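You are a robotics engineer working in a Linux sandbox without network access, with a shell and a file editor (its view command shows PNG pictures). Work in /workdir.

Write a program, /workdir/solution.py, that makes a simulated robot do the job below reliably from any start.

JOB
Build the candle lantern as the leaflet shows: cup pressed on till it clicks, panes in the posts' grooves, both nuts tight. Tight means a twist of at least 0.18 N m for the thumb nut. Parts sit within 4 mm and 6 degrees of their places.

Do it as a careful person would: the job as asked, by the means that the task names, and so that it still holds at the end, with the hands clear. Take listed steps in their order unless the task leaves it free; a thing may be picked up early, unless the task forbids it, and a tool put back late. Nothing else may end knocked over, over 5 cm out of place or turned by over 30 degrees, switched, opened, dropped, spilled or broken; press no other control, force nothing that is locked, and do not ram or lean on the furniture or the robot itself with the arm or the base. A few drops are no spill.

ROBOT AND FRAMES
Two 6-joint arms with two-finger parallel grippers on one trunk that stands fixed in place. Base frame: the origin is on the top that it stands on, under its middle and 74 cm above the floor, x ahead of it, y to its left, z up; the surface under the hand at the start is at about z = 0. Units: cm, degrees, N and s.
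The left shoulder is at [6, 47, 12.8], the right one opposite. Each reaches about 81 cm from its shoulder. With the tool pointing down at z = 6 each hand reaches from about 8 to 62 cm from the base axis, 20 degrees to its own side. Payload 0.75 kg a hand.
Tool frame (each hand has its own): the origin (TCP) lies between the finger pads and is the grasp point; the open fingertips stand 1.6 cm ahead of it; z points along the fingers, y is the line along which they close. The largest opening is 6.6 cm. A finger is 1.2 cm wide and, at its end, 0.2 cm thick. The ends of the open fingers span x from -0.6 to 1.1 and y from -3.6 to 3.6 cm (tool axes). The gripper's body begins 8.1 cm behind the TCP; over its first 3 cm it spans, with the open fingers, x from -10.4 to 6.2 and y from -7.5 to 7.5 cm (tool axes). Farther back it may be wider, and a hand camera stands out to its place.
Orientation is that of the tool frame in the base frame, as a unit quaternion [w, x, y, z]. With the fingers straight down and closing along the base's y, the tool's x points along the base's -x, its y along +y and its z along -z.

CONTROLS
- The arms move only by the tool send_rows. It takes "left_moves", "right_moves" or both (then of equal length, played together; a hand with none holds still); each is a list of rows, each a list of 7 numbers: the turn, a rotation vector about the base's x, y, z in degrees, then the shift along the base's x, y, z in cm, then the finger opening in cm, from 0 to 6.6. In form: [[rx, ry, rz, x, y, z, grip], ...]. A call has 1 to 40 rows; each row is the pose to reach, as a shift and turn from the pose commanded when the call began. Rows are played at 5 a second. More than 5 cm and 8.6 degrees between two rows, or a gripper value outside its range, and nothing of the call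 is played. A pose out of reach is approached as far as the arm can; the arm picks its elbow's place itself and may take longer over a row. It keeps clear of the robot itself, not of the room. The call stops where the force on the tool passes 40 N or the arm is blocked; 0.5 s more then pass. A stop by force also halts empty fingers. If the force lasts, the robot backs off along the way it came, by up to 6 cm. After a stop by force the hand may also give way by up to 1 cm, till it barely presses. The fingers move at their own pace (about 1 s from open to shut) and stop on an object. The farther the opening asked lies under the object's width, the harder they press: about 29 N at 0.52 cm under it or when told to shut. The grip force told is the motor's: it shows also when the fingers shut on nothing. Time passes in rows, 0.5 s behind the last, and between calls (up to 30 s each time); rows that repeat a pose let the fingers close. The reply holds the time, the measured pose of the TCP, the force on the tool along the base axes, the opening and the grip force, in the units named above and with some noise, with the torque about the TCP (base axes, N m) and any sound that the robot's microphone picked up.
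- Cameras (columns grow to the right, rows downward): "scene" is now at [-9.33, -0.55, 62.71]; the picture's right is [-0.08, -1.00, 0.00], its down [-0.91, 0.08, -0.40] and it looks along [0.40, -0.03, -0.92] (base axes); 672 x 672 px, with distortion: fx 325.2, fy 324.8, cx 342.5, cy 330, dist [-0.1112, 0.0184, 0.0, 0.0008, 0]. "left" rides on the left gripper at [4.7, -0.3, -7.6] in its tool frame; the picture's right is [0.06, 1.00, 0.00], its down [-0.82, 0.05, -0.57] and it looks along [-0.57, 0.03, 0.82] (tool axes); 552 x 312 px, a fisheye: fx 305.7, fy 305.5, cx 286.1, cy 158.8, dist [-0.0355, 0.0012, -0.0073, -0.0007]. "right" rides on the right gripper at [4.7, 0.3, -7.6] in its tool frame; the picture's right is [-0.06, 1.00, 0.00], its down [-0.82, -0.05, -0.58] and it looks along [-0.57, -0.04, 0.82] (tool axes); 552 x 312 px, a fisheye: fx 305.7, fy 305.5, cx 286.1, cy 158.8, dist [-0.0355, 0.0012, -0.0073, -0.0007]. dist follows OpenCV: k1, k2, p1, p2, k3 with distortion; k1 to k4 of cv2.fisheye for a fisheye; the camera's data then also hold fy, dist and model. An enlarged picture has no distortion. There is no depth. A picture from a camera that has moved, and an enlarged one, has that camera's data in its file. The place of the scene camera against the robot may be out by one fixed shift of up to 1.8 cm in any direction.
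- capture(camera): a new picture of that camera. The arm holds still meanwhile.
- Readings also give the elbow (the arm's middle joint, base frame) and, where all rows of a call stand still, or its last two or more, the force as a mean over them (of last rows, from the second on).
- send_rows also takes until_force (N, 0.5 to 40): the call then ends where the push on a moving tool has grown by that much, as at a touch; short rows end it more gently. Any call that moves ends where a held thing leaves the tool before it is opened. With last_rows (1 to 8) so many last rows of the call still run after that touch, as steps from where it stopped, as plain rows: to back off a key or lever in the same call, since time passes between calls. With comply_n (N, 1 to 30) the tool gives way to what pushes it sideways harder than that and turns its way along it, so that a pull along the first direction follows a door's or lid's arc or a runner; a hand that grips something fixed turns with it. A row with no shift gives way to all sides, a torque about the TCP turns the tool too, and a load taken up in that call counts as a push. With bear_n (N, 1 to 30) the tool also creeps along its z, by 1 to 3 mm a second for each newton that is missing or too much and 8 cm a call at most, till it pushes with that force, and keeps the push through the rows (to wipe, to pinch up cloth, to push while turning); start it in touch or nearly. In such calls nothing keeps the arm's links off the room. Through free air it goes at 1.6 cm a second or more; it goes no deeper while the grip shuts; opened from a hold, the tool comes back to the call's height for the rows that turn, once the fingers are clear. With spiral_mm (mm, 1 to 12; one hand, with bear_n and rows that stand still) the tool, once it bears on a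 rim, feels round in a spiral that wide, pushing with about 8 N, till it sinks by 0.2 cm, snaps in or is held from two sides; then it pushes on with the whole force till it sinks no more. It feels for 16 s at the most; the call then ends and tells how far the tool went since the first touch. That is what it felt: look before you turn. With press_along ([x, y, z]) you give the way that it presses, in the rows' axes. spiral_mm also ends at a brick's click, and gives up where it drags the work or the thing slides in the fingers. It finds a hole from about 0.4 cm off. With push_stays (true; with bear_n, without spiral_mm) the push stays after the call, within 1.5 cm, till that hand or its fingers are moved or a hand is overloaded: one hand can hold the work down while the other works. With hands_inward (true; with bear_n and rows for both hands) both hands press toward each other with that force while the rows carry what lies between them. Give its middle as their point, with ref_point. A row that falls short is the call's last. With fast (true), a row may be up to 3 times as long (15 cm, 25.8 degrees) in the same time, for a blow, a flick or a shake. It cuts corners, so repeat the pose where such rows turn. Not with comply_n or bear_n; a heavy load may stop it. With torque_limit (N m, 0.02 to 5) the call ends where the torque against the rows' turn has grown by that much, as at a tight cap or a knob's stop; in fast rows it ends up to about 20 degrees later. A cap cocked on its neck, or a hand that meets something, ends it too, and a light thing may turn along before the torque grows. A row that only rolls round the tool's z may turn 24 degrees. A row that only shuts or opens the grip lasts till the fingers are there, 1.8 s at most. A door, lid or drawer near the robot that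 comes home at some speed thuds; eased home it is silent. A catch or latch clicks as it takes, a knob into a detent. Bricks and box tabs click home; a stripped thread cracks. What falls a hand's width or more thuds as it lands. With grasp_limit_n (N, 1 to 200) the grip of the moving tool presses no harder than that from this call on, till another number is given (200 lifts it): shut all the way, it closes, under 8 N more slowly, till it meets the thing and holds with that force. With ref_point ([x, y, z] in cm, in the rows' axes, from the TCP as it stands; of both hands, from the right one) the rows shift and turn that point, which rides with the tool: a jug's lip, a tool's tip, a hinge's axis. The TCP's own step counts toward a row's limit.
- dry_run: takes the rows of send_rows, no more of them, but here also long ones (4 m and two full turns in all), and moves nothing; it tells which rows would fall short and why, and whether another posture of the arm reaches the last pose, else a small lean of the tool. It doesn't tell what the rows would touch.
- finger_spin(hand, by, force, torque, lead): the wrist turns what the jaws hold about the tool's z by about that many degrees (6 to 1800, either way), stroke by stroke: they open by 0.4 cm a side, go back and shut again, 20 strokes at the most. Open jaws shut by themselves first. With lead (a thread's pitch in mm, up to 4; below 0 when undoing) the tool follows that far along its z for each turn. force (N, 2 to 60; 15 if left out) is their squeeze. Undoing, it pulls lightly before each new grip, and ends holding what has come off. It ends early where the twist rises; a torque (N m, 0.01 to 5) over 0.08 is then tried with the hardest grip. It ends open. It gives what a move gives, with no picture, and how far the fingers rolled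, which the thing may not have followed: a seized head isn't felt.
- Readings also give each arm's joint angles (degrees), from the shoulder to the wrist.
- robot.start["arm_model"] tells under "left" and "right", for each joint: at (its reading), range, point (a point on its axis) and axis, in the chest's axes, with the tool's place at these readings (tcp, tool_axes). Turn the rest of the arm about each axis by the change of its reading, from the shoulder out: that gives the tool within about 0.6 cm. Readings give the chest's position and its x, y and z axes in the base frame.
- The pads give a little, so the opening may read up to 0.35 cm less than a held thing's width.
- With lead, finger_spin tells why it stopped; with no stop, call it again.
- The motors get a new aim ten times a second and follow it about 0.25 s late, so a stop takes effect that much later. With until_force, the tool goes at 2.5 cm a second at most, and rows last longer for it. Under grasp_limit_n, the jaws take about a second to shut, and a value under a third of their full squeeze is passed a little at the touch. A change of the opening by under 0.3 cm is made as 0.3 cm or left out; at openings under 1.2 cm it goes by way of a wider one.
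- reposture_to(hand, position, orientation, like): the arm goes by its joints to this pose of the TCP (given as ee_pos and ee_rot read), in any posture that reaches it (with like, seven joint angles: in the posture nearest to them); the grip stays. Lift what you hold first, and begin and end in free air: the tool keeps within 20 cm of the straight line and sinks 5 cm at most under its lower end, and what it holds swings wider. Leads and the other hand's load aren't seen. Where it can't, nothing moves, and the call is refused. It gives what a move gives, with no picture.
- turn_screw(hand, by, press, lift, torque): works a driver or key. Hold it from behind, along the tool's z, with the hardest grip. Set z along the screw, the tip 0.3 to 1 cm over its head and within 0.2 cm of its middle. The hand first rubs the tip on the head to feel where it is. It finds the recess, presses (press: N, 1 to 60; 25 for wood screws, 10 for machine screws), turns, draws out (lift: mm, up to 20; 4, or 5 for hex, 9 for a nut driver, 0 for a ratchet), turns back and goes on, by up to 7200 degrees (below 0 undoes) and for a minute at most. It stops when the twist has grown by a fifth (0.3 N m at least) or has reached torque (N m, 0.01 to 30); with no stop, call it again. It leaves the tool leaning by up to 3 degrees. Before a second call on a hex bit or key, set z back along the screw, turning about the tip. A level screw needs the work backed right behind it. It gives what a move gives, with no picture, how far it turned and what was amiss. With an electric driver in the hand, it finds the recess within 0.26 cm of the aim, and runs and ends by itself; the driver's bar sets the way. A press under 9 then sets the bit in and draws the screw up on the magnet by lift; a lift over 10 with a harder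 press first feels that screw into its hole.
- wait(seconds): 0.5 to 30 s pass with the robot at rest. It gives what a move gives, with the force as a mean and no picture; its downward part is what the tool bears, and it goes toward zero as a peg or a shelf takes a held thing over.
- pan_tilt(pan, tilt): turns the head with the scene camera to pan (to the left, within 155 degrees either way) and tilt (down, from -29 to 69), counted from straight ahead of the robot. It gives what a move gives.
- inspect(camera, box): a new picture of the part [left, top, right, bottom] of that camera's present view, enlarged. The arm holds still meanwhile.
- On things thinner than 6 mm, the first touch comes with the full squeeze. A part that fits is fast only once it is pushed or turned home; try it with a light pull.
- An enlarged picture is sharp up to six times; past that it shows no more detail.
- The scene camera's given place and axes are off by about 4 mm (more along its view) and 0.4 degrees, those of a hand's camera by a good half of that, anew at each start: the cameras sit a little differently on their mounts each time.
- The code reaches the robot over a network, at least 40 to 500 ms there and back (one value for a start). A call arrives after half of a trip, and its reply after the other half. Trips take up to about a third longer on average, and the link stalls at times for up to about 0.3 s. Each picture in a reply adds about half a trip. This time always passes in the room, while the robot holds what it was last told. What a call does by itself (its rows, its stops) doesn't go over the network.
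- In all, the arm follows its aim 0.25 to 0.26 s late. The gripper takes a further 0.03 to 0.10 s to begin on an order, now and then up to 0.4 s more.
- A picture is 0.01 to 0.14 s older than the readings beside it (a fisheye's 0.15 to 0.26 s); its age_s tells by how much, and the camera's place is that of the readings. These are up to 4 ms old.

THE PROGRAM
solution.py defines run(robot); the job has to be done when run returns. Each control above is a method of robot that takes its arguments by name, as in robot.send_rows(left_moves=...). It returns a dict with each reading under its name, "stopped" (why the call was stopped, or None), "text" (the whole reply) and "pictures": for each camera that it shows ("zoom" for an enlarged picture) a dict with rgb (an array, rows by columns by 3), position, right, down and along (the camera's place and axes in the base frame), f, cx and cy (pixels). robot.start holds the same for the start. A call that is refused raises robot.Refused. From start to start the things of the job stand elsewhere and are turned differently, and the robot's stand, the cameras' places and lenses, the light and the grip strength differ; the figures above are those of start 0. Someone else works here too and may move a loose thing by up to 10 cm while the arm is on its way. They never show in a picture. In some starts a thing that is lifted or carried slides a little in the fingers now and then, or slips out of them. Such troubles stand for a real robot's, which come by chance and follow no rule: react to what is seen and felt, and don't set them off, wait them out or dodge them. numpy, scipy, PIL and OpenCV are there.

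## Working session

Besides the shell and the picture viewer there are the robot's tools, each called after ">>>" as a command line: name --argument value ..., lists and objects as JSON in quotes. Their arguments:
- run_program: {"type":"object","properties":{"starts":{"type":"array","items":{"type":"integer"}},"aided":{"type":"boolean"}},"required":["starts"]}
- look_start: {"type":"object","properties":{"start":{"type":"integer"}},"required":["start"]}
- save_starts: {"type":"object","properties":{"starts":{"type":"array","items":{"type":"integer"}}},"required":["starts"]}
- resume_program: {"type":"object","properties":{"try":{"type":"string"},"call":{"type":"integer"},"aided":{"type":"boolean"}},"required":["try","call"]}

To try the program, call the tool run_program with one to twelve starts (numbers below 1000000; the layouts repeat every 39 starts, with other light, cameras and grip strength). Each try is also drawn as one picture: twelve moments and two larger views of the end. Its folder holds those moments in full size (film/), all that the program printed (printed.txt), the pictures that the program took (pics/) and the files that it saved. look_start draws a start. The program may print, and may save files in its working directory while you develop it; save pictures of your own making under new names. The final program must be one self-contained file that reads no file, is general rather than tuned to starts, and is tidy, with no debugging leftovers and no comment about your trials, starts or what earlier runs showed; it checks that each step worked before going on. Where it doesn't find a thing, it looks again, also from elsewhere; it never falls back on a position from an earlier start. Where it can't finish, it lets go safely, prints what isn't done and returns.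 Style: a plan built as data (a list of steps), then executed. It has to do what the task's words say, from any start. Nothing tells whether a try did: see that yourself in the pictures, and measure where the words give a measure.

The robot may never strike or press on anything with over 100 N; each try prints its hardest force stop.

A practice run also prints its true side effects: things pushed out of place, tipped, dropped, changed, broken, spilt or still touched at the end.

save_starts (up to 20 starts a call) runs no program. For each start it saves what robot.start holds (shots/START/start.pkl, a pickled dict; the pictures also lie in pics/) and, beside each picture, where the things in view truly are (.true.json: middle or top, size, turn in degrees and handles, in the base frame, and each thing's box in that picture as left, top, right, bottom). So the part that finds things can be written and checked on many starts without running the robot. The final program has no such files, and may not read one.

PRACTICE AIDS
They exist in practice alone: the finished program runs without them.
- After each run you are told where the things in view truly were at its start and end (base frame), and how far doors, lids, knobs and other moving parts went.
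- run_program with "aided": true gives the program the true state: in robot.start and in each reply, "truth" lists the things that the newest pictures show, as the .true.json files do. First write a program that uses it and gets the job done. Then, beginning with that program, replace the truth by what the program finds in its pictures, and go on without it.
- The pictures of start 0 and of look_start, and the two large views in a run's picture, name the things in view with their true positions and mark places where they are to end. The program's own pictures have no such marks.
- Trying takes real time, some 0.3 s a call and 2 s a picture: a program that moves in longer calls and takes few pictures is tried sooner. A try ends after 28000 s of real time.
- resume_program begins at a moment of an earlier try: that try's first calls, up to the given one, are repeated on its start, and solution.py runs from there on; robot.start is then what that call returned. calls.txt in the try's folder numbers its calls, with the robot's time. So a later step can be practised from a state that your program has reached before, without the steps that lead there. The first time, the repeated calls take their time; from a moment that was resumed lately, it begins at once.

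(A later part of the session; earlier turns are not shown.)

>>> run_program --starts '[101,102,103,105,106,107,108,109,112,113,114,116]' --aided true

```text
start 101: the program ran to its end; ended at 1401 s after 759 calls; force stops 0; side effects: none; picture: runs/058_start101/film.png
truly, at the start (base frame, cm): lantern base middle [42.9, 11.5, 9.5], turned -158.0 degrees; beeswax candle middle [27.6, -33.9, 3.5], turned 71.0 degrees; corner post middle [47.5, 45.4, 8.5], turned -90.0 degrees; glass pane middle [45.5, -9.4, 7.0], turned 0.0 degrees; corner post middle [47.5, 39.8, 8.5], turned 0.0 degrees; glass pane middle [45.5, -14.4, 7.0], turned 0.0 degrees; corner post middle [47.5, 34.2, 8.5], turned -90.0 degrees; glass pane middle [45.5, -19.6, 7.0], turned 0.0 degrees; corner post middle [47.5, 28.6, 8.5], turned 180.0 degrees; glass pane middle [45.5, -24.4, 7.0], turned 0.0 degrees; top frame middle [25.3, 38.4, 0.8], turned 73.0 degrees; copper hood middle [29.3, -23.6, 2.8], turned 143.0 degrees; strap handle middle [27.8, -3.9, 3.8], turned -176.0 degrees; candle cup middle [18.4, 13.6, 1.7], turned -92.0 degrees; thumb nut middle [32.8, -14.2, 0.8], turned 159.0 degrees; thumb nut middle [12.7, -3.7, 0.8], turned 47.0 degrees
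truly, at the end (base frame, cm): lantern base middle [15.6, -5.9, 9.5], turned -136.0 degrees; beeswax candle middle [15.7, -6.0, 7.1], turned 146.0 degrees; corner post middle [22.4, -6.0, 8.7], turned 134.0 degrees; glass pane middle [12.2, -9.3, 8.7], turned 135.0 degrees; corner post middle [15.5, -12.8, 8.7], turned 44.0 degrees; glass pane middle [19.0, -9.3, 8.7], turned 44.0 degrees; corner post middle [8.8, -5.9, 8.7], turned -46.0 degrees; glass pane middle [12.4, -2.5, 8.7], turned 45.0 degrees; corner post middle [15.7, 0.9, 8.7], turned -136.0 degrees; glass pane middle [19.0, -2.7, 8.7], turned 134.0 degrees; top frame middle [25.6, 38.2, 0.8], turned 73.0 degrees; copper hood middle [29.3, -23.6, 2.8], turned 143.0 degrees; strap handle middle [25.8, -31.6, 3.8], turned 139.0 degrees; candle cup middle [15.6, -5.9, 3.9], turned -18.0 degrees; thumb nut middle [32.8, -14.2, 0.8], turned 159.0 degrees; thumb nut middle [7.7, -21.8, 0.8], turned 50.0 degrees
put the top frame on: a move was cut short
put the top frame on: the fingers do not get round the frame
put the top frame on: the fingers do not get round the frame
put the top frame on: the fingers do not get round the frame
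put the top frame on: the fingers do not get round the frame
put the top frame on: the fingers do not get round the frame
put the top frame on: the fingers do not get round the frame
not done: put the top frame on

start 102: the program ran to its end; ended at 1801 s after 1001 calls; force stops 0; side effects: none; picture: runs/058_start102/film.png
truly, at the start (base frame, cm): lantern base middle [30.2, 12.6, 9.5], turned -90.0 degrees; beeswax candle middle [32.2, -1.1, 3.5], turned -125.0 degrees; corner post middle [47.5, 45.4, 8.5], turned -90.0 degrees; glass pane middle [45.5, -9.4, 7.0], turned 0.0 degrees; corner post middle [47.5, 39.8, 8.5], turned 0.0 degrees; glass pane middle [45.5, -14.4, 7.0], turned 0.0 degrees; corner post middle [47.5, 34.2, 8.5], turned -90.0 degrees; glass pane middle [45.5, -19.6, 7.0], turned 0.0 degrees; corner post middle [47.5, 28.6, 8.5], turned 180.0 degrees; glass pane middle [45.5, -24.4, 7.0], turned 0.0 degrees; top frame middle [31.0, 40.3, 0.8], turned 94.0 degrees; copper hood middle [16.6, -12.4, 2.8], turned 131.0 degrees; strap handle middle [42.8, -34.9, 3.8], turned -148.0 degrees; candle cup middle [16.6, 6.2, 1.7], turned 15.0 degrees; thumb nut middle [42.2, -3.5, 0.8], turned 139.0 degrees; thumb nut middle [56.3, -11.9, 0.8], turned 144.0 degrees
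truly, at the end (base frame, cm): lantern base middle [16.6, -7.3, 9.5], turned -138.0 degrees; beeswax candle middle [16.6, -7.3, 7.1], turned -117.0 degrees; corner post middle [16.9, -0.5, 8.7], turned -138.0 degrees; glass pane middle [13.1, -10.6, 8.7], turned 132.0 degrees; corner post middle [16.3, -14.1, 8.7], turned 42.0 degrees; glass pane middle [19.8, -10.9, 8.7], turned 42.0 degrees; corner post middle [9.8, -7.0, 8.7], turned -49.0 degrees; glass pane middle [13.4, -3.7, 8.7], turned 43.0 degrees; corner post middle [23.4, -7.6, 8.7], turned 133.0 degrees; glass pane middle [20.2, -4.0, 8.7], turned 132.0 degrees; top frame middle [16.5, -7.3, 16.0], turned 43.0 degrees; copper hood middle [16.5, -7.3, 18.8], turned 133.0 degrees; strap handle middle [16.5, -7.2, 20.6], turned -138.0 degrees; candle cup middle [16.6, -7.3, 3.9], turned -18.0 degrees; thumb nut middle [10.3, -13.0, 17.9], turned 58.0 degrees; thumb nut middle [22.9, -1.6, 17.9], turned 147.0 degrees
put the hood in: the hood is not where it was
set nut 1 on its rod: a move was cut short
finished True

start 103: the program ran to its end; ended at 1816 s after 1037 calls; force stops 0; side effects: none; picture: runs/058_start103/film.png
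truly, at the start (base frame, cm): lantern base middle [34.0, 2.0, 9.5], turned -179.0 degrees; beeswax candle middle [15.5, -30.6, 3.5], turned -93.0 degrees; corner post middle [37.5, 35.4, 8.5], turned -90.0 degrees; glass pane middle [35.5, -19.4, 7.0], turned 0.0 degrees; corner post middle [37.5, 29.8, 8.5], turned 0.0 degrees; glass pane middle [35.5, -24.4, 7.0], turned 0.0 degrees; corner post middle [37.5, 24.2, 8.5], turned -90.0 degrees; glass pane middle [35.5, -29.6, 7.0], turned 0.0 degrees; corner post middle [37.5, 18.6, 8.5], turned 180.0 degrees; glass pane middle [35.5, -34.4, 7.0], turned 0.0 degrees; top frame middle [6.8, 21.0, 0.8], turned 137.0 degrees; copper hood middle [2.6, -29.9, 2.8], turned -44.0 degrees; strap handle middle [27.4, -45.4, 3.8], turned 127.0 degrees; candle cup middle [10.9, 1.9, 1.7], turned 97.0 degrees; thumb nut middle [42.7, -8.2, 0.8], turned -166.0 degrees; thumb nut middle [20.8, -22.4, 0.8], turned 127.0 degrees
truly, at the end (base frame, cm): lantern base middle [16.2, -6.8, 9.5], turned -134.0 degrees; beeswax candle middle [16.2, -6.8, 7.1], turned -63.0 degrees; corner post middle [23.0, -6.8, 8.7], turned 136.0 degrees; glass pane middle [12.9, -10.4, 8.7], turned 136.0 degrees; corner post middle [16.3, -13.7, 8.7], turned 46.0 degrees; glass pane middle [19.6, -10.2, 8.7], turned 47.0 degrees; corner post middle [9.4, -7.0, 8.7], turned -44.0 degrees; glass pane middle [12.8, -3.6, 8.7], turned 46.0 degrees; corner post middle [16.1, -0.1, 8.7], turned -134.0 degrees; glass pane middle [19.7, -3.4, 8.7], turned 136.0 degrees; top frame middle [16.2, -6.9, 16.0], turned 46.0 degrees; copper hood middle [16.1, -7.0, 18.8], turned -44.0 degrees; strap handle middle [16.2, -6.9, 20.6], turned -135.0 degrees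; candle cup middle [16.2, -6.8, 3.9], turned 142.0 degrees; thumb nut middle [22.1, -0.7, 17.9], turned -94.0 degrees; thumb nut middle [10.3, -12.9, 17.9], turned 90.0 degrees
slide pane 4 in: the pane or the lantern is not where it should be
finished True

start 105: the program ran to its end; ended at 2027 s after 1017 calls; force stops 0; side effects: none; picture: runs/058_start105/film.png
truly, at the start (base frame, cm): lantern base middle [45.2, 7.1, 9.5], turned -77.0 degrees; beeswax candle middle [32.6, 17.2, 3.5], turned -64.0 degrees; corner post middle [47.5, 45.4, 8.5], turned -90.0 degrees; glass pane middle [45.5, -9.4, 7.0], turned 0.0 degrees; corner post middle [47.5, 39.8, 8.5], turned 0.0 degrees; glass pane middle [45.5, -14.4, 7.0], turned 0.0 degrees; corner post middle [47.5, 34.2, 8.5], turned -90.0 degrees; glass pane middle [45.5, -19.6, 7.0], turned 0.0 degrees; corner post middle [47.5, 28.6, 8.5], turned 180.0 degrees; glass pane middle [45.5, -24.4, 7.0], turned 0.0 degrees; top frame middle [35.2, 32.0, 0.8], turned -87.0 degrees; copper hood middle [18.0, -16.4, 2.8], turned 80.0 degrees; strap handle middle [35.7, -25.5, 3.8], turned -89.0 degrees; candle cup middle [29.0, 9.4, 1.7], turned 27.0 degrees; thumb nut middle [28.1, -23.2, 0.8], turned 129.0 degrees; thumb nut middle [9.2, -20.0, 0.8], turned 143.0 degrees
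truly, at the end (base frame, cm): lantern base middle [15.9, -6.2, 9.5], turned -137.0 degrees; beeswax candle middle [15.9, -6.3, 7.1], turned -111.0 degrees; corner post middle [16.1, 0.6, 8.7], turned -136.0 degrees; glass pane middle [12.4, -9.5, 8.7], turned 133.0 degrees; corner post middle [15.7, -13.0, 8.7], turned 44.0 degrees; glass pane middle [19.3, -9.7, 8.7], turned 44.0 degrees; corner post middle [9.1, -6.0, 8.7], turned -47.0 degrees; glass pane middle [12.6, -2.6, 8.7], turned 44.0 degrees; corner post middle [22.7, -6.4, 8.7], turned 133.0 degrees; glass pane middle [19.3, -2.8, 8.7], turned 133.0 degrees; top frame middle [15.9, -6.1, 16.0], turned -137.0 degrees; copper hood middle [15.9, -6.2, 18.8], turned 44.0 degrees; strap handle middle [15.7, -6.2, 20.6], turned -137.0 degrees; candle cup middle [15.9, -6.2, 3.9], turned -5.0 degrees; thumb nut middle [22.0, -0.4, 17.9], turned -15.0 degrees; thumb nut middle [9.7, -12.1, 17.9], turned -175.0 degrees
put the top frame on: the frame is not where it was
finished True

start 106: the program ran to its end; ended at 1591 s after 919 calls; force stops 0; side effects: none; picture: runs/058_start106/film.png
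truly, at the start (base frame, cm): lantern base middle [42.6, 6.7, 9.5], turned -111.0 degrees; beeswax candle middle [29.9, 5.5, 3.5], turned -91.0 degrees; corner post middle [47.5, 45.4, 8.5], turned -90.0 degrees; glass pane middle [45.5, -9.4, 7.0], turned 0.0 degrees; corner post middle [47.5, 39.8, 8.5], turned 0.0 degrees; glass pane middle [45.5, -14.4, 7.0], turned 0.0 degrees; corner post middle [47.5, 34.2, 8.5], turned -90.0 degrees; glass pane middle [45.5, -19.6, 7.0], turned 0.0 degrees; corner post middle [47.5, 28.6, 8.5], turned 180.0 degrees; glass pane middle [45.5, -24.4, 7.0], turned 0.0 degrees; top frame middle [27.4, 41.3, 0.8], turned 0.0 degrees; copper hood middle [15.9, -31.0, 2.8], turned 110.0 degrees; strap handle middle [32.3, -21.9, 3.8], turned 79.0 degrees; candle cup middle [15.8, 4.8, 1.7], turned -93.0 degrees; thumb nut middle [15.9, -15.2, 0.8], turned -8.0 degrees; thumb nut middle [38.7, -38.4, 0.8], turned 27.0 degrees
truly, at the end (base frame, cm): lantern base middle [16.8, -6.2, 9.5], turned -135.0 degrees; beeswax candle middle [16.9, -6.3, 7.1], turned -99.0 degrees; corner post middle [23.7, -6.1, 8.7], turned 135.0 degrees; glass pane middle [13.5, -9.6, 8.7], turned -45.0 degrees; corner post middle [16.9, -13.0, 8.7], turned 45.0 degrees; glass pane middle [20.3, -9.5, 8.7], turned 45.0 degrees; corner post middle [10.1, -6.3, 8.7], turned -45.0 degrees; glass pane middle [13.4, -2.7, 8.7], turned 46.0 degrees; corner post middle [16.8, 0.6, 8.7], turned -135.0 degrees; glass pane middle [20.2, -2.7, 8.7], turned 135.0 degrees; top frame middle [16.9, -6.2, 16.0], turned -134.0 degrees; copper hood middle [16.9, -6.2, 18.8], turned 136.0 degrees; strap handle middle [16.9, -6.3, 20.6], turned 45.0 degrees; candle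 cup middle [16.8, -6.2, 3.9], turned -106.0 degrees; thumb nut middle [10.9, -12.2, 17.9], turned 62.0 degrees; thumb nut middle [22.8, -0.1, 17.9], turned 142.0 degrees
finished True

start 107: the program ran to its end; ended at 1673 s after 929 calls; force stops 0; side effects: none; picture: runs/058_start107/film.png
truly, at the start (base frame, cm): lantern base middle [45.0, 6.4, 9.5], turned -77.0 degrees; beeswax candle middle [25.5, -23.7, 3.5], turned 45.0 degrees; corner post middle [47.5, 45.4, 8.5], turned -90.0 degrees; glass pane middle [45.5, -9.4, 7.0], turned 0.0 degrees; corner post middle [47.5, 39.8, 8.5], turned 0.0 degrees; glass pane middle [45.5, -14.4, 7.0], turned 0.0 degrees; corner post middle [47.5, 34.2, 8.5], turned -90.0 degrees; glass pane middle [45.5, -19.6, 7.0], turned 0.0 degrees; corner post middle [47.5, 28.6, 8.5], turned 180.0 degrees; glass pane middle [45.5, -24.4, 7.0], turned 0.0 degrees; top frame middle [31.6, 42.1, 0.8], turned 9.0 degrees; copper hood middle [31.8, -12.9, 2.8], turned 178.0 degrees; strap handle middle [43.5, -39.1, 3.8], turned -113.0 degrees; candle cup middle [20.7, -4.8, 1.7], turned 31.0 degrees; thumb nut middle [35.4, -26.6, 0.8], turned 168.0 degrees; thumb nut middle [13.6, -17.9, 0.8], turned -1.0 degrees
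truly, at the end (base frame, cm): lantern base middle [17.2, -4.0, 9.5], turned -118.0 degrees; corner post middle [10.7, -6.0, 8.7], turned -28.0 degrees; glass pane middle [15.0, -8.2, 8.7], turned 152.0 degrees; corner post middle [15.2, 2.5, 8.7], turned -118.0 degrees; glass pane middle [21.5, -6.2, 8.7], turned 62.0 degrees; corner post middle [23.7, -2.0, 8.7], turned 152.0 degrees; glass pane middle [12.9, -1.7, 8.7], turned 62.0 degrees; corner post middle [19.2, -10.5, 8.7], turned 60.0 degrees; glass pane middle [19.4, 0.4, 8.7], turned 152.0 degrees; top frame middle [17.2, -4.0, 16.0], turned -118.0 degrees; copper hood middle [17.3, -4.0, 18.8], turned -118.0 degrees; strap handle middle [17.2, -4.2, 20.6], turned -118.0 degrees; candle cup middle [17.2, -4.0, 3.9], turned 123.0 degrees; thumb nut middle [21.2, 3.5, 17.9], turned -130.0 degrees; thumb nut middle [13.2, -11.5, 17.9], turned -157.0 degrees
put the strap on: the strap or the lantern is not where it should be
finished True

start 108: the program ran to its end; ended at 2288 s after 1141 calls; force stops 0; side effects: none; picture: runs/058_start108/film.png
truly, at the start (base frame, cm): lantern base middle [43.6, -0.7, 9.5], turned -126.0 degrees; beeswax candle middle [18.9, -33.8, 3.5], turned 70.0 degrees; corner post middle [47.5, 35.4, 8.5], turned -90.0 degrees; glass pane middle [45.5, -19.4, 7.0], turned 0.0 degrees; corner post middle [47.5, 29.8, 8.5], turned 0.0 degrees; glass pane middle [45.5, -24.4, 7.0], turned 0.0 degrees; corner post middle [47.5, 24.2, 8.5], turned -90.0 degrees; glass pane middle [45.5, -29.6, 7.0], turned 0.0 degrees; corner post middle [47.5, 18.6, 8.5], turned 180.0 degrees; glass pane middle [45.5, -34.4, 7.0], turned 0.0 degrees; top frame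 middle [18.8, 27.9, 0.8], turned -62.0 degrees; copper hood middle [22.9, -10.1, 2.8], turned -152.0 degrees; strap handle middle [36.2, -29.7, 3.8], turned -93.0 degrees; candle cup middle [15.0, 3.0, 1.7], turned 114.0 degrees; thumb nut middle [7.0, -11.0, 0.8], turned 146.0 degrees; thumb nut middle [27.8, -26.2, 0.8], turned 131.0 degrees
truly, at the end (base frame, cm): lantern base middle [17.6, -6.0, 9.5], turned -154.0 degrees; beeswax candle middle [17.6, -6.0, 7.1], turned 74.0 degrees; corner post middle [24.0, -8.2, 8.7], turned 115.0 degrees; glass pane middle [13.3, -8.0, 8.7], turned 116.0 degrees; corner post middle [15.4, -12.4, 8.7], turned 26.0 degrees; glass pane middle [19.8, -10.2, 8.7], turned 26.0 degrees; corner post middle [11.2, -3.8, 8.7], turned -64.0 degrees; glass pane middle [15.6, -1.7, 8.7], turned 26.0 degrees; corner post middle [19.9, 0.4, 8.7], turned -154.0 degrees; glass pane middle [22.0, -3.8, 8.7], turned 115.0 degrees; top frame middle [17.7, -5.9, 16.0], turned -154.0 degrees; copper hood middle [17.7, -6.0, 18.8], turned -64.0 degrees; strap handle middle [17.6, -6.2, 20.6], turned -154.0 degrees; candle cup middle [17.6, -6.0, 3.9], turned 76.0 degrees; thumb nut middle [10.0, -9.7, 17.9], turned -52.0 degrees; thumb nut middle [25.3, -2.3, 17.9], turned -165.0 degrees
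slide pane 1 in: the nut is not where it was
put the top frame on: the frame does not go in
finished True

start 109: the program ran to its end; ended at 1613 s after 920 calls; force stops 0; side effects: none; picture: runs/058_start109/film.png
truly, at the start (base frame, cm): lantern base middle [34.9, -0.9, 9.5], turned 16.0 degrees; beeswax candle middle [25.8, -18.2, 3.5], turned -67.0 degrees; corner post middle [42.5, 30.4, 8.5], turned -90.0 degrees; glass pane middle [40.5, -24.4, 7.0], turned 0.0 degrees; corner post middle [42.5, 24.8, 8.5], turned 0.0 degrees; glass pane middle [40.5, -29.4, 7.0], turned 0.0 degrees; corner post middle [42.5, 19.2, 8.5], turned -90.0 degrees; glass pane middle [40.5, -34.6, 7.0], turned 0.0 degrees; corner post middle [42.5, 13.6, 8.5], turned 180.0 degrees; glass pane middle [40.5, -39.4, 7.0], turned 0.0 degrees; top frame middle [15.9, 30.4, 0.8], turned 8.0 degrees; copper hood middle [40.9, -17.0, 2.8], turned 171.0 degrees; strap handle middle [52.8, -48.1, 3.8], turned -169.0 degrees; candle cup middle [13.5, -13.7, 1.7], turned 33.0 degrees; thumb nut middle [21.4, -24.2, 0.8], turned -105.0 degrees; thumb nut middle [27.2, -41.3, 0.8], turned -110.0 degrees
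truly, at the end (base frame, cm): lantern base middle [16.3, -4.8, 9.5], turned 46.0 degrees; beeswax candle middle [16.3, -4.7, 7.1], turned -17.0 degrees; corner post middle [23.1, -4.7, 8.7], turned 136.0 degrees; glass pane middle [13.0, -8.1, 8.7], turned 136.0 degrees; corner post middle [16.4, -11.6, 8.7], turned 45.0 degrees; glass pane middle [19.8, -8.0, 8.7], turned 46.0 degrees; corner post middle [9.5, -4.9, 8.7], turned -43.0 degrees; glass pane middle [12.8, -1.3, 8.7], turned 46.0 degrees; corner post middle [16.2, 2.0, 8.7], turned -134.0 degrees; glass pane middle [19.6, -1.2, 8.7], turned 136.0 degrees; top frame middle [16.3, -4.8, 16.0], turned -134.0 degrees; copper hood middle [16.3, -4.8, 18.8], turned 136.0 degrees; strap handle middle [16.3, -5.0, 20.6], turned -134.0 degrees; candle cup middle [16.3, -4.8, 3.9], turned 48.0 degrees; thumb nut middle [10.4, -10.9, 17.9], turned 91.0 degrees; thumb nut middle [22.2, 1.3, 17.9], turned 7.0 degrees
finished True

start 112: the program ran to its end; ended at 2206 s after 1172 calls; force stops 0; side effects: none; picture: runs/058_start112/film.png
truly, at the start (base frame, cm): lantern base middle [46.2, 10.2, 9.5], turned -51.0 degrees; beeswax candle middle [23.5, 8.7, 3.5], turned -170.0 degrees; corner post middle [47.5, 45.4, 8.5], turned -90.0 degrees; glass pane middle [45.5, -9.4, 7.0], turned 0.0 degrees; corner post middle [47.5, 39.8, 8.5], turned 0.0 degrees; glass pane middle [45.5, -14.4, 7.0], turned 0.0 degrees; corner post middle [47.5, 34.2, 8.5], turned -90.0 degrees; glass pane middle [45.5, -19.6, 7.0], turned 0.0 degrees; corner post middle [47.5, 28.6, 8.5], turned 180.0 degrees; glass pane middle [45.5, -24.4, 7.0], turned 0.0 degrees; top frame middle [28.5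, 32.6, 0.8], turned -173.0 degrees; copper hood middle [27.6, -3.6, 2.8], turned -152.0 degrees; strap handle middle [24.5, -35.6, 3.8], turned -89.0 degrees; candle cup middle [28.4, 18.3, 1.7], turned -140.0 degrees; thumb nut middle [36.7, -13.7, 0.8], turned -131.0 degrees; thumb nut middle [19.0, -31.0, 0.8], turned -37.0 degrees
truly, at the end (base frame, cm): lantern base middle [24.1, -4.5, 9.5], turned 28.0 degrees; beeswax candle middle [24.0, -4.5, 7.1], turned -37.0 degrees; corner post middle [30.6, -6.6, 8.7], turned 118.0 degrees; glass pane middle [19.8, -6.9, 8.7], turned 118.0 degrees; corner post middle [22.0, -11.0, 8.7], turned 28.0 degrees; glass pane middle [26.2, -8.8, 8.7], turned 28.0 degrees; corner post middle [17.6, -2.5, 8.7], turned -63.0 degrees; glass pane middle [21.7, -0.3, 8.7], turned 28.0 degrees; corner post middle [26.1, 1.9, 8.7], turned -152.0 degrees; glass pane middle [28.3, -2.4, 8.7], turned 118.0 degrees; top frame middle [24.0, -4.6, 16.0], turned 28.0 degrees; copper hood middle [24.0, -4.7, 18.8], turned -152.0 degrees; strap handle middle [24.0, -4.7, 20.6], turned -152.0 degrees; candle cup middle [24.1, -4.5, 3.9], turned -22.0 degrees; thumb nut middle [16.5, -8.5, 17.9], turned 81.0 degrees; thumb nut middle [31.6, -0.6, 17.9], turned -39.0 degrees
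put the top frame on: the frame does not go in
tighten the nuts: the fingers lose the nut
tighten the nuts: the fingers lose the nut
tighten the nuts: the fingers lose the nut
tighten the nuts: the fingers lose the nut
tighten the nuts: the fingers lose the nut
tighten the nuts: the right hand does not reach
tighten the nuts: the right hand does not reach
not done: tighten the nuts

start 113: the program ran to its end; ended at 1736 s after 954 calls; force stops 0; side effects: none; picture: runs/058_start113/film.png
truly, at the start (base frame, cm): lantern base middle [44.0, 1.9, 9.5], turned -84.0 degrees; beeswax candle middle [30.3, 1.3, 3.5], turned 127.0 degrees; corner post middle [42.5, 40.4, 8.5], turned -90.0 degrees; glass pane middle [40.5, -14.4, 7.0], turned 0.0 degrees; corner post middle [42.5, 34.8, 8.5], turned 0.0 degrees; glass pane middle [40.5, -19.4, 7.0], turned 0.0 degrees; corner post middle [42.5, 29.2, 8.5], turned -90.0 degrees; glass pane middle [40.5, -24.6, 7.0], turned 0.0 degrees; corner post middle [42.5, 23.6, 8.5], turned 180.0 degrees; glass pane middle [40.5, -29.4, 7.0], turned 0.0 degrees; top frame middle [13.6, 25.1, 0.8], turned -26.0 degrees; copper hood middle [26.4, -6.9, 2.8], turned 172.0 degrees; strap handle middle [25.9, -33.5, 3.8], turned -95.0 degrees; candle cup middle [30.9, 11.2, 1.7], turned -69.0 degrees; thumb nut middle [41.6, -39.2, 0.8], turned -79.0 degrees; thumb nut middle [5.9, -28.2, 0.8], turned 150.0 degrees
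truly, at the end (base frame, cm): lantern base middle [16.3, -6.1, 9.5], turned -135.0 degrees; beeswax candle middle [16.3, -6.1, 7.1], turned 97.0 degrees; corner post middle [9.5, -6.0, 8.7], turned -45.0 degrees; glass pane middle [13.0, -9.4, 8.7], turned 134.0 degrees; corner post middle [16.4, 0.8, 8.7], turned -135.0 degrees; glass pane middle [19.7, -9.5, 8.7], turned 44.0 degrees; corner post middle [23.1, -6.1, 8.7], turned 135.0 degrees; glass pane middle [13.0, -2.5, 8.7], turned 45.0 degrees; corner post middle [16.3, -12.9, 8.7], turned 44.0 degrees; glass pane middle [19.8, -2.7, 8.7], turned 135.0 degrees; top frame middle [16.3, -6.1, 16.0], turned -135.0 degrees; copper hood middle [16.3, -6.1, 18.8], turned 134.0 degrees; strap handle middle [16.3, -6.2, 20.6], turned -135.0 degrees; candle cup middle [16.3, -6.1, 3.9], turned -146.0 degrees; thumb nut middle [10.3, -12.0, 17.9], turned -60.0 degrees; thumb nut middle [22.4, -0.1, 17.9], turned 51.0 degrees
slide pane 1 in: the hood is not where it was
finished True

start 114: the program ran to its end; ended at 1703 s after 959 calls; force stops 0; side effects: none; picture: runs/058_start114/film.png
truly, at the start (base frame, cm): lantern base middle [33.7, 6.4, 9.5], turned 146.0 degrees; beeswax candle middle [24.6, -27.3, 3.5], turned -6.0 degrees; corner post middle [42.5, 40.4, 8.5], turned -90.0 degrees; glass pane middle [40.5, -14.4, 7.0], turned 0.0 degrees; corner post middle [42.5, 34.8, 8.5], turned 0.0 degrees; glass pane middle [40.5, -19.4, 7.0], turned 0.0 degrees; corner post middle [42.5, 29.2, 8.5], turned -90.0 degrees; glass pane middle [40.5, -24.6, 7.0], turned 0.0 degrees; corner post middle [42.5, 23.6, 8.5], turned 180.0 degrees; glass pane middle [40.5, -29.4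, 7.0], turned 0.0 degrees; top frame middle [27.3, 34.2, 0.8], turned 87.0 degrees; copper hood middle [11.9, -19.6, 2.8], turned 112.0 degrees; strap handle middle [46.1, -37.7, 3.8], turned -11.0 degrees; candle cup middle [13.3, 17.7, 1.7], turned 21.0 degrees; thumb nut middle [13.4, -11.2, 0.8], turned -28.0 degrees; thumb nut middle [50.5, -20.8, 0.8], turned -95.0 degrees
truly, at the end (base frame, cm): lantern base middle [16.0, -7.4, 9.5], turned 44.0 degrees; beeswax candle middle [15.9, -7.4, 7.1], turned -67.0 degrees; corner post middle [9.2, -7.2, 8.7], turned -47.0 degrees; glass pane middle [12.6, -10.8, 8.7], turned 134.0 degrees; corner post middle [16.2, -0.6, 8.7], turned -136.0 degrees; glass pane middle [19.4, -10.9, 8.7], turned 44.0 degrees; corner post middle [22.8, -7.6, 8.7], turned 134.0 degrees; glass pane middle [12.7, -3.9, 8.7], turned 43.0 degrees; corner post middle [15.8, -14.2, 8.7], turned 44.0 degrees; glass pane middle [19.6, -4.1, 8.7], turned 134.0 degrees; top frame middle [16.0, -7.3, 16.0], turned 43.0 degrees; copper hood middle [16.1, -7.4, 18.8], turned 133.0 degrees; strap handle middle [15.9, -7.4, 20.6], turned 44.0 degrees; candle cup middle [16.0, -7.4, 3.9], turned -70.0 degrees; thumb nut middle [9.8, -13.2, 17.9], turned 29.0 degrees; thumb nut middle [22.2, -1.5, 17.9], turned -136.0 degrees
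finished True

start 116: the program ran to its end; ended at 1661 s after 978 calls; force stops 0; side effects: none; picture: runs/058_start116/film.png
truly, at the start (base frame, cm): lantern base middle [33.0, 17.0, 9.5], turned -95.0 degrees; beeswax candle middle [14.1, 13.1, 3.5], turned 142.0 degrees; corner post middle [47.5, 45.4, 8.5], turned -90.0 degrees; glass pane middle [45.5, -9.4, 7.0], turned 0.0 degrees; corner post middle [47.5, 39.8, 8.5], turned 0.0 degrees; glass pane middle [45.5, -14.4, 7.0], turned 0.0 degrees; corner post middle [47.5, 34.2, 8.5], turned -90.0 degrees; glass pane middle [45.5, -19.6, 7.0], turned 0.0 degrees; corner post middle [47.5, 28.6, 8.5], turned 180.0 degrees; glass pane middle [45.5, -24.4, 7.0], turned 0.0 degrees; top frame middle [29.6, 41.2, 0.8], turned 99.0 degrees; copper hood middle [49.3, 6.3, 2.8], turned 45.0 degrees; strap handle middle [25.7, -24.5, 3.8], turned 155.0 degrees; candle cup middle [32.1, -10.2, 1.7], turned -4.0 degrees; thumb nut middle [25.5, -2.0, 0.8], turned -2.0 degrees; thumb nut middle [42.7, -31.6, 0.8], turned -177.0 degrees
truly, at the end (base frame, cm): lantern base middle [16.4, -5.5, 9.5], turned -137.0 degrees; beeswax candle middle [16.4, -5.5, 7.1], turned 126.0 degrees; corner post middle [23.2, -5.7, 8.7], turned 133.0 degrees; glass pane middle [12.9, -8.8, 8.7], turned 133.0 degrees; corner post middle [16.2, -12.3, 8.7], turned 43.0 degrees; glass pane middle [19.7, -8.9, 8.7], turned 43.0 degrees; corner post middle [9.6, -5.2, 8.7], turned -47.0 degrees; glass pane middle [13.2, -2.0, 8.7], turned 43.0 degrees; corner post middle [16.6, 1.4, 8.7], turned -137.0 degrees; glass pane middle [19.9, -2.1, 8.7], turned 133.0 degrees; top frame middle [16.5, -5.4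, 16.0], turned 43.0 degrees; copper hood middle [16.4, -5.4, 18.8], turned 43.0 degrees; strap handle middle [16.4, -5.6, 20.6], turned -137.0 degrees; candle cup middle [16.4, -5.5, 3.9], turned 144.0 degrees; thumb nut middle [10.2, -11.3, 17.9], turned -46.0 degrees; thumb nut middle [22.6, 0.4, 17.9], turned -126.0 degrees
finished True
```

```bash
cd /workdir/runs; for d in 058_*; do echo $d $(grep VERIFY $d/log.txt | cut -d']' -f2- | tr '\n' ' '); done; grep -n "top frame" 058_start101/log.txt | head; awk '/===== put the top frame/,0' 058_start101/log.txt | cut -c1-220 | head -60
```

```text
058_start101
058_start102 VERIFY [np.float64(0.41)] VERIFY [np.float64(0.36)]
058_start103 VERIFY [np.float64(0.45)] VERIFY [np.float64(0.33)]
058_start105 VERIFY [np.float64(0.39)] VERIFY [np.float64(0.19)]
058_start106 VERIFY [np.float64(0.37)] VERIFY [np.float64(0.29)]
058_start107 VERIFY [np.float64(0.33)] VERIFY [np.float64(0.34)]
058_start108 VERIFY [np.float64(0.35)] VERIFY [np.float64(0.42)]
058_start109 VERIFY [np.float64(0.32)] VERIFY [np.float64(0.35)]
058_start112
058_start113 VERIFY [np.float64(0.31)] VERIFY [np.float64(0.42)]
058_start114 VERIFY [np.float64(0.32)] VERIFY [np.float64(0.34)]
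058_start116 VERIFY [np.float64(0.38)] VERIFY [np.float64(0.17), np.float64(0.34)]
232:[623 1177s] ===== put the top frame on  cpu 87 rss 218 14:35
233:[623 1177s] WAY top frame left 1.2
238:[636 1208s] PRINT put the top frame on: a move was cut short
247:[640 1215s] WAY top frame left 1.2
261:[654 1237s] PRINT put the top frame on: the fingers do not get round the frame
270:[658 1245s] WAY top frame left 1.2
284:[676 1275s] PRINT put the top frame on: the fingers do not get round the frame
293:[680 1284s] WAY top frame left 1.2
309:[700 1315s] PRINT put the top frame on: the fingers do not get round the frame
318:[705 1325s] WAY top frame left 1.2
[623 1177s] ===== put the top frame on  cpu 87 rss 218 14:35
[623 1177s] WAY top frame left 1.2
[626 1190s] look l OK frame 0.90/195 | hand [ 0.   -0.   -0.02  0.07 -0.04 -0.  ] | frame [-0.02  0.08  0.   -0.    0.   -0.09] 0.1s
[630 1196s] look l OK frame 0.88/212 | hand [ 0.    0.    0.01 -0.01 -0.03  0.  ] | frame [-0.01 -0.02 -0.    0.    0.   -0.03] 0.1s
[636 1208s] STOPPED stopped in row 7 (left hand): the held thing left the tool; the commanded pose is now the measured one
[636 1208s] EXTRA ['stopped in row 7 (left hand): the held thing left the tool; the commanded pose is now the measured one'] ["left joints allow a turn about the tool's z of", 'stopped in row 7 (left hand)']
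[636 1208s] PRINT put the top frame on: a move was cut short
[640 1215s] still base 0.68 1.0 [-0.02  0.01]
[640 1215s] still post rack 0.85 1.0 [-0.01 -0.  ]
[640 1215s] still pane rack 0.87 1.0 [-0.03 -0.06]
[640 1215s] still hood 0.85 1.0 [ 0.02 -0.02]
[640 1215s] still strap 0.93 1.0 [-0.06  0.05]
[640 1215s] still nut 0.88 1.0 [-0.09  0.09]
[640 1215s] still nut 0.95 1.0 [-0.01 -0.01]
[640 1215s] frame 0 0.78 0.93 [25.82 38.02] 73.0
[640 1215s] WAY top frame left 1.2
[642 1221s] look l OK frame 0.88/192 | hand [ 0.    0.   -0.   -0.03  0.1   0.  ] | frame [ 0.   -0.01  0.    0.   -0.   -0.52] 0.1s
[643 1223s] EXTRA ["left hand out of reach, approached as far as the arm can: row 2 (row 2: the arm would meet the robot's body; short by 0.4 cm and 0.0 degrees)"] ['left hand out of reach, approached as far as the arm c
[644 1225s] EXTRA ["left hand out of reach, approached as far as the arm can: row 2 (row 2: the arm would meet the robot's body; short by 1.7 cm and 1.0 degrees)"] ['left hand out of reach, approached as far as the arm c
[645 1226s] EXTRA ["left hand out of reach, approached as far as the arm can: row 2 (row 2: the arm would meet the robot's body; short by 1.6 cm and 1.0 degrees)"] ['left hand out of reach, approached as far as the arm c
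[646 1227s] EXTRA ["left hand out of reach, approached as far as the arm can: row 2 (row 2: the arm would meet the robot's body; short by 1.7 cm and 1.0 degrees)"] ['left hand out of reach, approached as far as the arm c
[647 1229s] EXTRA ["left hand out of reach, approached as far as the arm can: row 2 (row 2: the arm would meet the robot's body; short by 1.7 cm and 1.0 degrees)"] ['left hand out of reach, approached as far as the arm c
[648 1230s] EXTRA ["left hand out of reach, approached as far as the arm can: row 2 (row 2: the arm would meet the robot's body; short by 1.7 cm and 1.0 degrees)"] ['left hand out of reach, approached as far as the arm c
[649 1231s] EXTRA ["left hand out of reach, approached as far as the arm can: row 2 (row 2: the arm would meet the robot's body; short by 1.7 cm and 1.0 degrees)"] ['left hand out of reach, approached as far as the arm c
[650 1231s] look l OK frame 0.88/202 | hand [ 0.    0.    0.01 -0.    0.04 -0.  ] | frame [-0.    0.   -0.    0.   -0.    0.06] 0.1s
[651 1233s] EXTRA ["left hand out of reach, approached as far as the arm can: row 1 (row 1: the arm would meet the robot's body; short by 0.3 cm and 2.0 degrees)"] ['left hand out of reach, approached as far as the arm c
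[652 1234s] EXTRA ["left hand out of reach, approached as far as the arm can: row 2 (row 2: the arm would meet the robot's body; short by 0.8 cm and 2.0 degrees)"] ['left hand out of reach, approached as far as the arm c
[653 1236s] EXTRA ["left hand out of reach, approached as far as the arm can: row 2 (row 2: the arm would meet the robot's body; short by 0.7 cm and 2.0 degrees)"] ['left hand out of reach, approached as far as the arm c
[654 1237s] EXTRA ["left hand out of reach, approached as far as the arm can: row 2 (row 2: the arm would meet the robot's body; short by 0.6 cm and 2.0 degrees)"] ['left hand out of reach, approached as far as the arm c
[654 1237s] PRINT put the top frame on: the fingers do not get round the frame
[658 1245s] still frame 0.94 1.0 [0.01 0.01]
[658 1245s] still base 0.68 1.0 [-0.02  0.01]
[658 1245s] still post rack 0.86 1.0 [-0.01 -0.01]
[658 1245s] still pane rack 0.87 1.0 [-0.04 -0.06]
[658 1245s] still hood 0.85 1.0 [ 0.02 -0.02]
[658 1245s] still strap 0.93 1.0 [-0.06  0.05]
[658 1245s] still nut 0.87 1.0 [-0.09  0.09]
[658 1245s] still nut 0.95 1.0 [-0.01 -0.01]
[658 1245s] WAY top frame left 1.2
[660 1251s] look l OK frame 0.89/189 | hand [ 0.    0.    0.01 -0.01  0.03 -0.  ] | frame [ 0.    0.02 -0.    0.   -0.   -0.01] 0.1s
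[661 1254s] EXTRA ["left hand out of reach, approached as far as the arm can: row 3 (row 3: the arm would meet the robot's body; short by 0.7 cm and 0.0 degrees)"] ['left hand out of reach, approached as far as the arm c
[662 1255s] EXTRA ["left hand out of reach, approached as far as the arm can: row 2 (row 2: the arm would meet the robot's body; short by 1.3 cm and 1.0 degrees)"] ['left hand out of reach, approached as far as the arm c
[663 1256s] EXTRA ["left hand out of reach, approached as far as the arm can: row 2 (row 2: the arm would meet the robot's body; short by 1.5 cm and 1.0 degrees)"] ['left hand out of reach, approached as far as the arm c
[664 1257s] EXTRA ["left hand out of reach, approached as far as the arm can: row 2 (row 2: the arm would meet the robot's body; short by 1.8 cm and 2.0 degrees)"] ['left hand out of reach, approached as far as the arm c
[665 1259s] EXTRA ["left hand out of reach, approached as far as the arm can: row 2 (row 2: the arm would meet the robot's body; short by 1.8 cm and 3.0 degrees)"] ['left hand out of reach, approached as far as the arm c
[666 1260s] EXTRA ["left hand out of reach, approached as far as the arm can: row 2 (row 2: the arm would meet the robot's body; short by 1.3 cm and 3.0 degrees)"] ['left hand out of reach, approached as far as the arm c
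[667 1261s] EXTRA ["left hand out of reach, approached as far as the arm can: row 2 (row 2: the arm would meet the robot's body; short by 1.5 cm and 3.0 degrees)"] ['left hand out of reach, approached as far as the arm c
[668 1261s] look l OK frame 0.88/168 | hand [ 0.    0.01 -0.04  0.07  0.04  0.01] | frame [-0.01 -0.06  0.   -0.   -0.   -0.07] 0.1s
[669 1264s] EXTRA ["left hand out of reach, approached as far as the arm can: row 3 (row 3: the arm would meet the robot's body; short by 0.7 cm and 2.0 degrees)"] ['left hand out of reach, approached as far as the arm c
[674 1272s] EXTRA ["left hand out of reach, approached as far as the arm can: row 2 (row 2: the arm would meet the robot's body; short by 0.6 cm and 1.0 degrees)"] ['left hand out of reach, approached as far as the arm c
[675 1274s] EXTRA ["left hand out of reach, approached as far as the arm can: row 2 (row 2: the arm would meet the robot's body; short by 0.8 cm and 2.0 degrees)"] ['left hand out of reach, approached as far as the arm c
[676 1275s] EXTRA ["left hand out of reach, approached as far as the arm can: row 2 (row 2: the arm would meet the robot's body; short by 0.4 cm and 1.0 degrees)"] ['left hand out of reach, approached as far as the arm c
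[676 1275s] PRINT put the top frame on: the fingers do not get round the frame
[680 1284s] still frame 0.94 1.0 [0.02 0.04]
[680 1284s] still base 0.68 1.0 [-0.01  0.01]
[680 1284s] still post rack 0.85 1.0 [-0.01 -0.01]
[680 1284s] still pane rack 0.87 1.0 [-0.04 -0.06]
[680 1284s] still hood 0.85 1.0 [ 0.02 -0.02]
[680 1284s] still strap 0.93 1.0 [-0.06  0.05]
[680 1284s] still nut 0.88 1.0 [-0.09  0.09]
```

```bash
cd /workdir/runs; awk '/===== tighten/,0' 058_start112/log.txt | cut -c1-260 | head -70
```

```text
[951 1764s] ===== tighten the nuts  cpu 135 rss 216 14:54
[957 1776s]    twist 0.23 80 [np.float64(0.02), np.float64(0.01), np.float64(0.02), np.float64(0.08)] w 2.37
[962 1785s]    twist 0.28 80 [np.float64(0.08), np.float64(0.03), np.float64(0.0), np.float64(-0.01)] w 2.4
[967 1794s]    twist 0.28 80 [np.float64(0.01), np.float64(-0.01), np.float64(0.01), np.float64(0.02)] w 2.34
[972 1803s]    twist 0.28 80 [np.float64(0.03), np.float64(0.04), np.float64(0.06), np.float64(0.03)] w 2.37
[975 1806s] look r OK nut 0.78/80 base 0.79/180 frame 0.84/289 hood 0.92/127 | hand [ 0.03 -0.   -0.02 -0.03  0.02 -0.05] | nut [ 0.   -0.    0.01  0.04 -0.05  0.02] | base [-0.01 -0.02  0.    0.   -0.    0.04] 1.2s
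[981 1818s]    twist 0.28 80 [np.float64(0.05), np.float64(0.1), np.float64(0.07), np.float64(0.1)] w 2.34
[986 1827s]    twist 0.28 80 [np.float64(0.15), np.float64(0.12), np.float64(0.13), np.float64(0.21)] w 2.37
[989 1833s]    twist 0.28 40 [np.float64(0.18), np.float64(0.32)] w 2.37
[996 1847s] look r OK nut 0.85/137 base 0.81/156 frame 0.89/365 hood 0.88/258 | hand [ 0.02 -0.01 -0.01  0.08  0.06 -0.03] | nut [ 0.   -0.02 -0.01 -0.04 -0.11  0.04] | base [-0.03  0.05  0.    0.   -0.   -0.3 ] 1.1s
[1004 1864s]    twist 0.23 70 [np.float64(0.07), np.float64(0.09), np.float64(0.08), np.float64(0.09)] w 2.34
[1009 1873s]    twist 0.28 70 [np.float64(0.1), np.float64(0.06), np.float64(0.09), np.float64(0.08)] w 2.34
[1014 1882s]    twist 0.28 70 [np.float64(0.06), np.float64(0.06), np.float64(0.07), np.float64(0.06)] w 2.34
[1019 1891s]    twist 0.28 70 [np.float64(0.11), np.float64(0.09), np.float64(0.09), np.float64(0.11)] w 2.34
[1022 1894s] look r OK nut 0.77/83 base 0.83/149 frame 0.89/337 hood 0.90/265 | hand [ 0.   -0.01  0.03  0.    0.07  0.08] | nut [-0.03  0.02 -0.03  0.09  0.16  0.04] | base [ 0.02  0.01 -0.    0.    0.   -0.11] 1.2s
[1030 1909s]    twist 0.28 70 [np.float64(0.09), np.float64(0.07), np.float64(0.12), np.float64(0.1)] w 2.34
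[1035 1918s]    twist 0.28 70 [np.float64(0.12), np.float64(0.14), np.float64(0.1), np.float64(0.16)] w 2.34
[1040 1927s]    twist 0.28 70 [np.float64(0.15), np.float64(0.2), np.float64(0.25), np.float64(0.31)] w 2.37
[1048 1942s] look r OK nut 0.76/97 base 0.83/200 frame 0.84/341 hood 0.92/289 | hand [-0.05  0.03  0.   -0.   -0.08  0.06] | nut [-0.    0.01  0.02 -0.2   0.11  0.03] | base [ 0.    0.01 -0.   -0.    0.   -0.05] 1.3s
[1057 1961s] STOPPED stopped in row 4 (right hand): the held thing left the tool; the commanded pose is now the measured one
[1057 1961s] EXTRA ['stopped in row 4 (right hand): the held thing left the tool; the commanded pose is now the measured one'] ["right joints allow a turn about the tool's z of", 'stopped in row 4 (right hand)']
[1057 1961s] PRINT tighten the nuts: the fingers lose the nut
[1063 1974s] still base 0.78 1.0 [0.81 0.07]
[1063 1974s] still post rack 0.93 1.0 [0.   0.02]
[1063 1974s] still pane rack 0.9 0.85 [ 0.   -0.02]
[1066 1980s] look r OK nut 0.77/102 base 0.81/210 frame 0.85/314 hood 0.90/263 | hand [ 0.03  0.    0.01  0.01 -0.02 -0.01] | nut [-0.   -0.01  0.01  0.16  0.06  0.04] | base [ 0.01  0.   -0.   -0.    0.   -0.06] 1.3s
[1074 1997s]    twist 0.23 80 [np.float64(0.09), np.float64(-0.06), np.float64(-0.15), np.float64(0.07)] w 1.09
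[1079 2006s] STOPPED stopped in row 4 (right hand): the held thing left the tool; the commanded pose is now the measured one
[1079 2006s] EXTRA ['stopped in row 4 (right hand): the held thing left the tool; the commanded pose is now the measured one'] ["right joints allow a turn about the tool's z of", 'stopped in row 4 (right hand)']
[1079 2006s] PRINT tighten the nuts: the fingers lose the nut
[1084 2018s] still base 0.76 1.0 [0.95 0.57]
[1084 2018s] still post rack 0.93 1.0 [0.   0.02]
[1084 2018s] still pane rack 0.9 0.83 [ 0.   -0.02]
[1087 2024s] look r OK nut 0.84/104 base 0.82/205 frame 0.87/314 hood 0.89/247 | hand [-0.    0.   -0.    0.01  0.   -0.  ] | nut [ 0.01 -0.    0.   -0.27  0.12  0.  ] | base [ 0.   -0.   -0.    0.    0.   -0.18] 1.1s
[1097 2044s] STOPPED stopped in row 4 (right hand): the held thing left the tool; the commanded pose is now the measured one
[1097 2044s] EXTRA ['stopped in row 4 (right hand): the held thing left the tool; the commanded pose is now the measured one'] ["right joints allow a turn about the tool's z of", 'stopped in row 4 (right hand)']
[1097 2044s] PRINT tighten the nuts: the fingers lose the nut
[1102 2055s] still base 0.77 1.0 [1.15 0.7 ]
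[1102 2055s] still post rack 0.93 1.0 [0.   0.02]
[1102 2055s] still pane rack 0.91 0.79 [ 0.   -0.02]
[1105 2061s] look r OK nut 0.83/100 base 0.81/210 frame 0.84/309 hood 0.89/239 | hand [-0.   -0.   -0.    0.   -0.03  0.02] | nut [ 0.01  0.   -0.01  0.32 -0.06  0.02] | base [-0.   -0.   -0.    0.    0.   -0.12] 1.1s
[1117 2085s] STOPPED stopped in row 4 (right hand): the held thing left the tool; the commanded pose is now the measured one
[1117 2085s] EXTRA ['stopped in row 4 (right hand): the held thing left the tool; the commanded pose is now the measured one'] ["right joints allow a turn about the tool's z of", 'stopped in row 4 (right hand)']
[1117 2085s] PRINT tighten the nuts: the fingers lose the nut
[1122 2096s] still base 0.78 1.0 [1.09 0.67]
[1122 2096s] still post rack 0.93 1.0 [0.   0.02]
[1122 2096s] still pane rack 0.92 0.77 [-0.   -0.01]
[1125 2102s] look r OK nut 0.84/117 base 0.79/203 frame 0.85/315 hood 0.88/220 | hand [-0.02 -0.03  0.01 -0.01 -0.    0.  ] | nut [-0.    0.   -0.    0.24  0.09 -0.03] | base [ 0.01 -0.   -0.    0.   -0.   -0.14] 1.1s
[1132 2117s] STOPPED stopped in row 3 (right hand): the held thing left the tool; the commanded pose is now the measured one
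[1132 2117s] EXTRA ['stopped in row 3 (right hand): the held thing left the tool; the commanded pose is now the measured one'] ["right joints allow a turn about the tool's z of", 'stopped in row 3 (right hand)']
[1132 2117s] PRINT tighten the nuts: the fingers lose the nut
[1137 2129s] still base 0.76 1.0 [1.22 0.33]
[1137 2129s] still post rack 0.93 1.0 [0.   0.02]
[1137 2129s] still pane rack 0.9 0.71 [-0.   -0.02]
[1140 2135s] look r OK nut 0.80/108 base 0.81/212 frame 0.85/310 hood 0.85/219 | hand [-0.01 -0.01 -0.01  0.01 -0.   -0.  ] | nut [-0.    0.    0.    0.09  0.03 -0.01] | base [ 0.   -0.01  0.    0.    0.    0.02] 1.2s
[1146 2148s]    twist 0.23 20 [np.float64(0.3)] w 2.4
[1151 2159s] PRINT tighten the nuts: the right hand does not reach
[1154 2166s] still base 0.77 1.0 [0.   0.25]
[1154 2166s] still post rack 0.93 1.0 [0.   0.02]
[1154 2166s] still pane rack 0.91 0.71 [-0.   -0.02]
[1158 2174s] look r OK nut 0.81/129 base 0.79/219 frame 0.85/410 hood 0.88/239 | hand [ 0.02  0.02 -0.02  0.    0.01 -0.02] | nut [-0.    0.    0.    0.07  0.02 -0.08] | base [-0.02 -0.01  0.    0.   -0.   -0.19] 1.2s
[1164 2188s]    twist 0.23 20 [np.float64(0.28)] w 2.4
[1169 2198s] PRINT tighten the nuts: the right hand does not reach
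[1172 2205s] still base 0.78 1.0 [-0.01  0.21]
[1172 2205s] still post rack 0.93 1.0 [0.   0.02]
[1172 2205s] still pane rack 0.89 0.71 [ 0.   -0.02]
```

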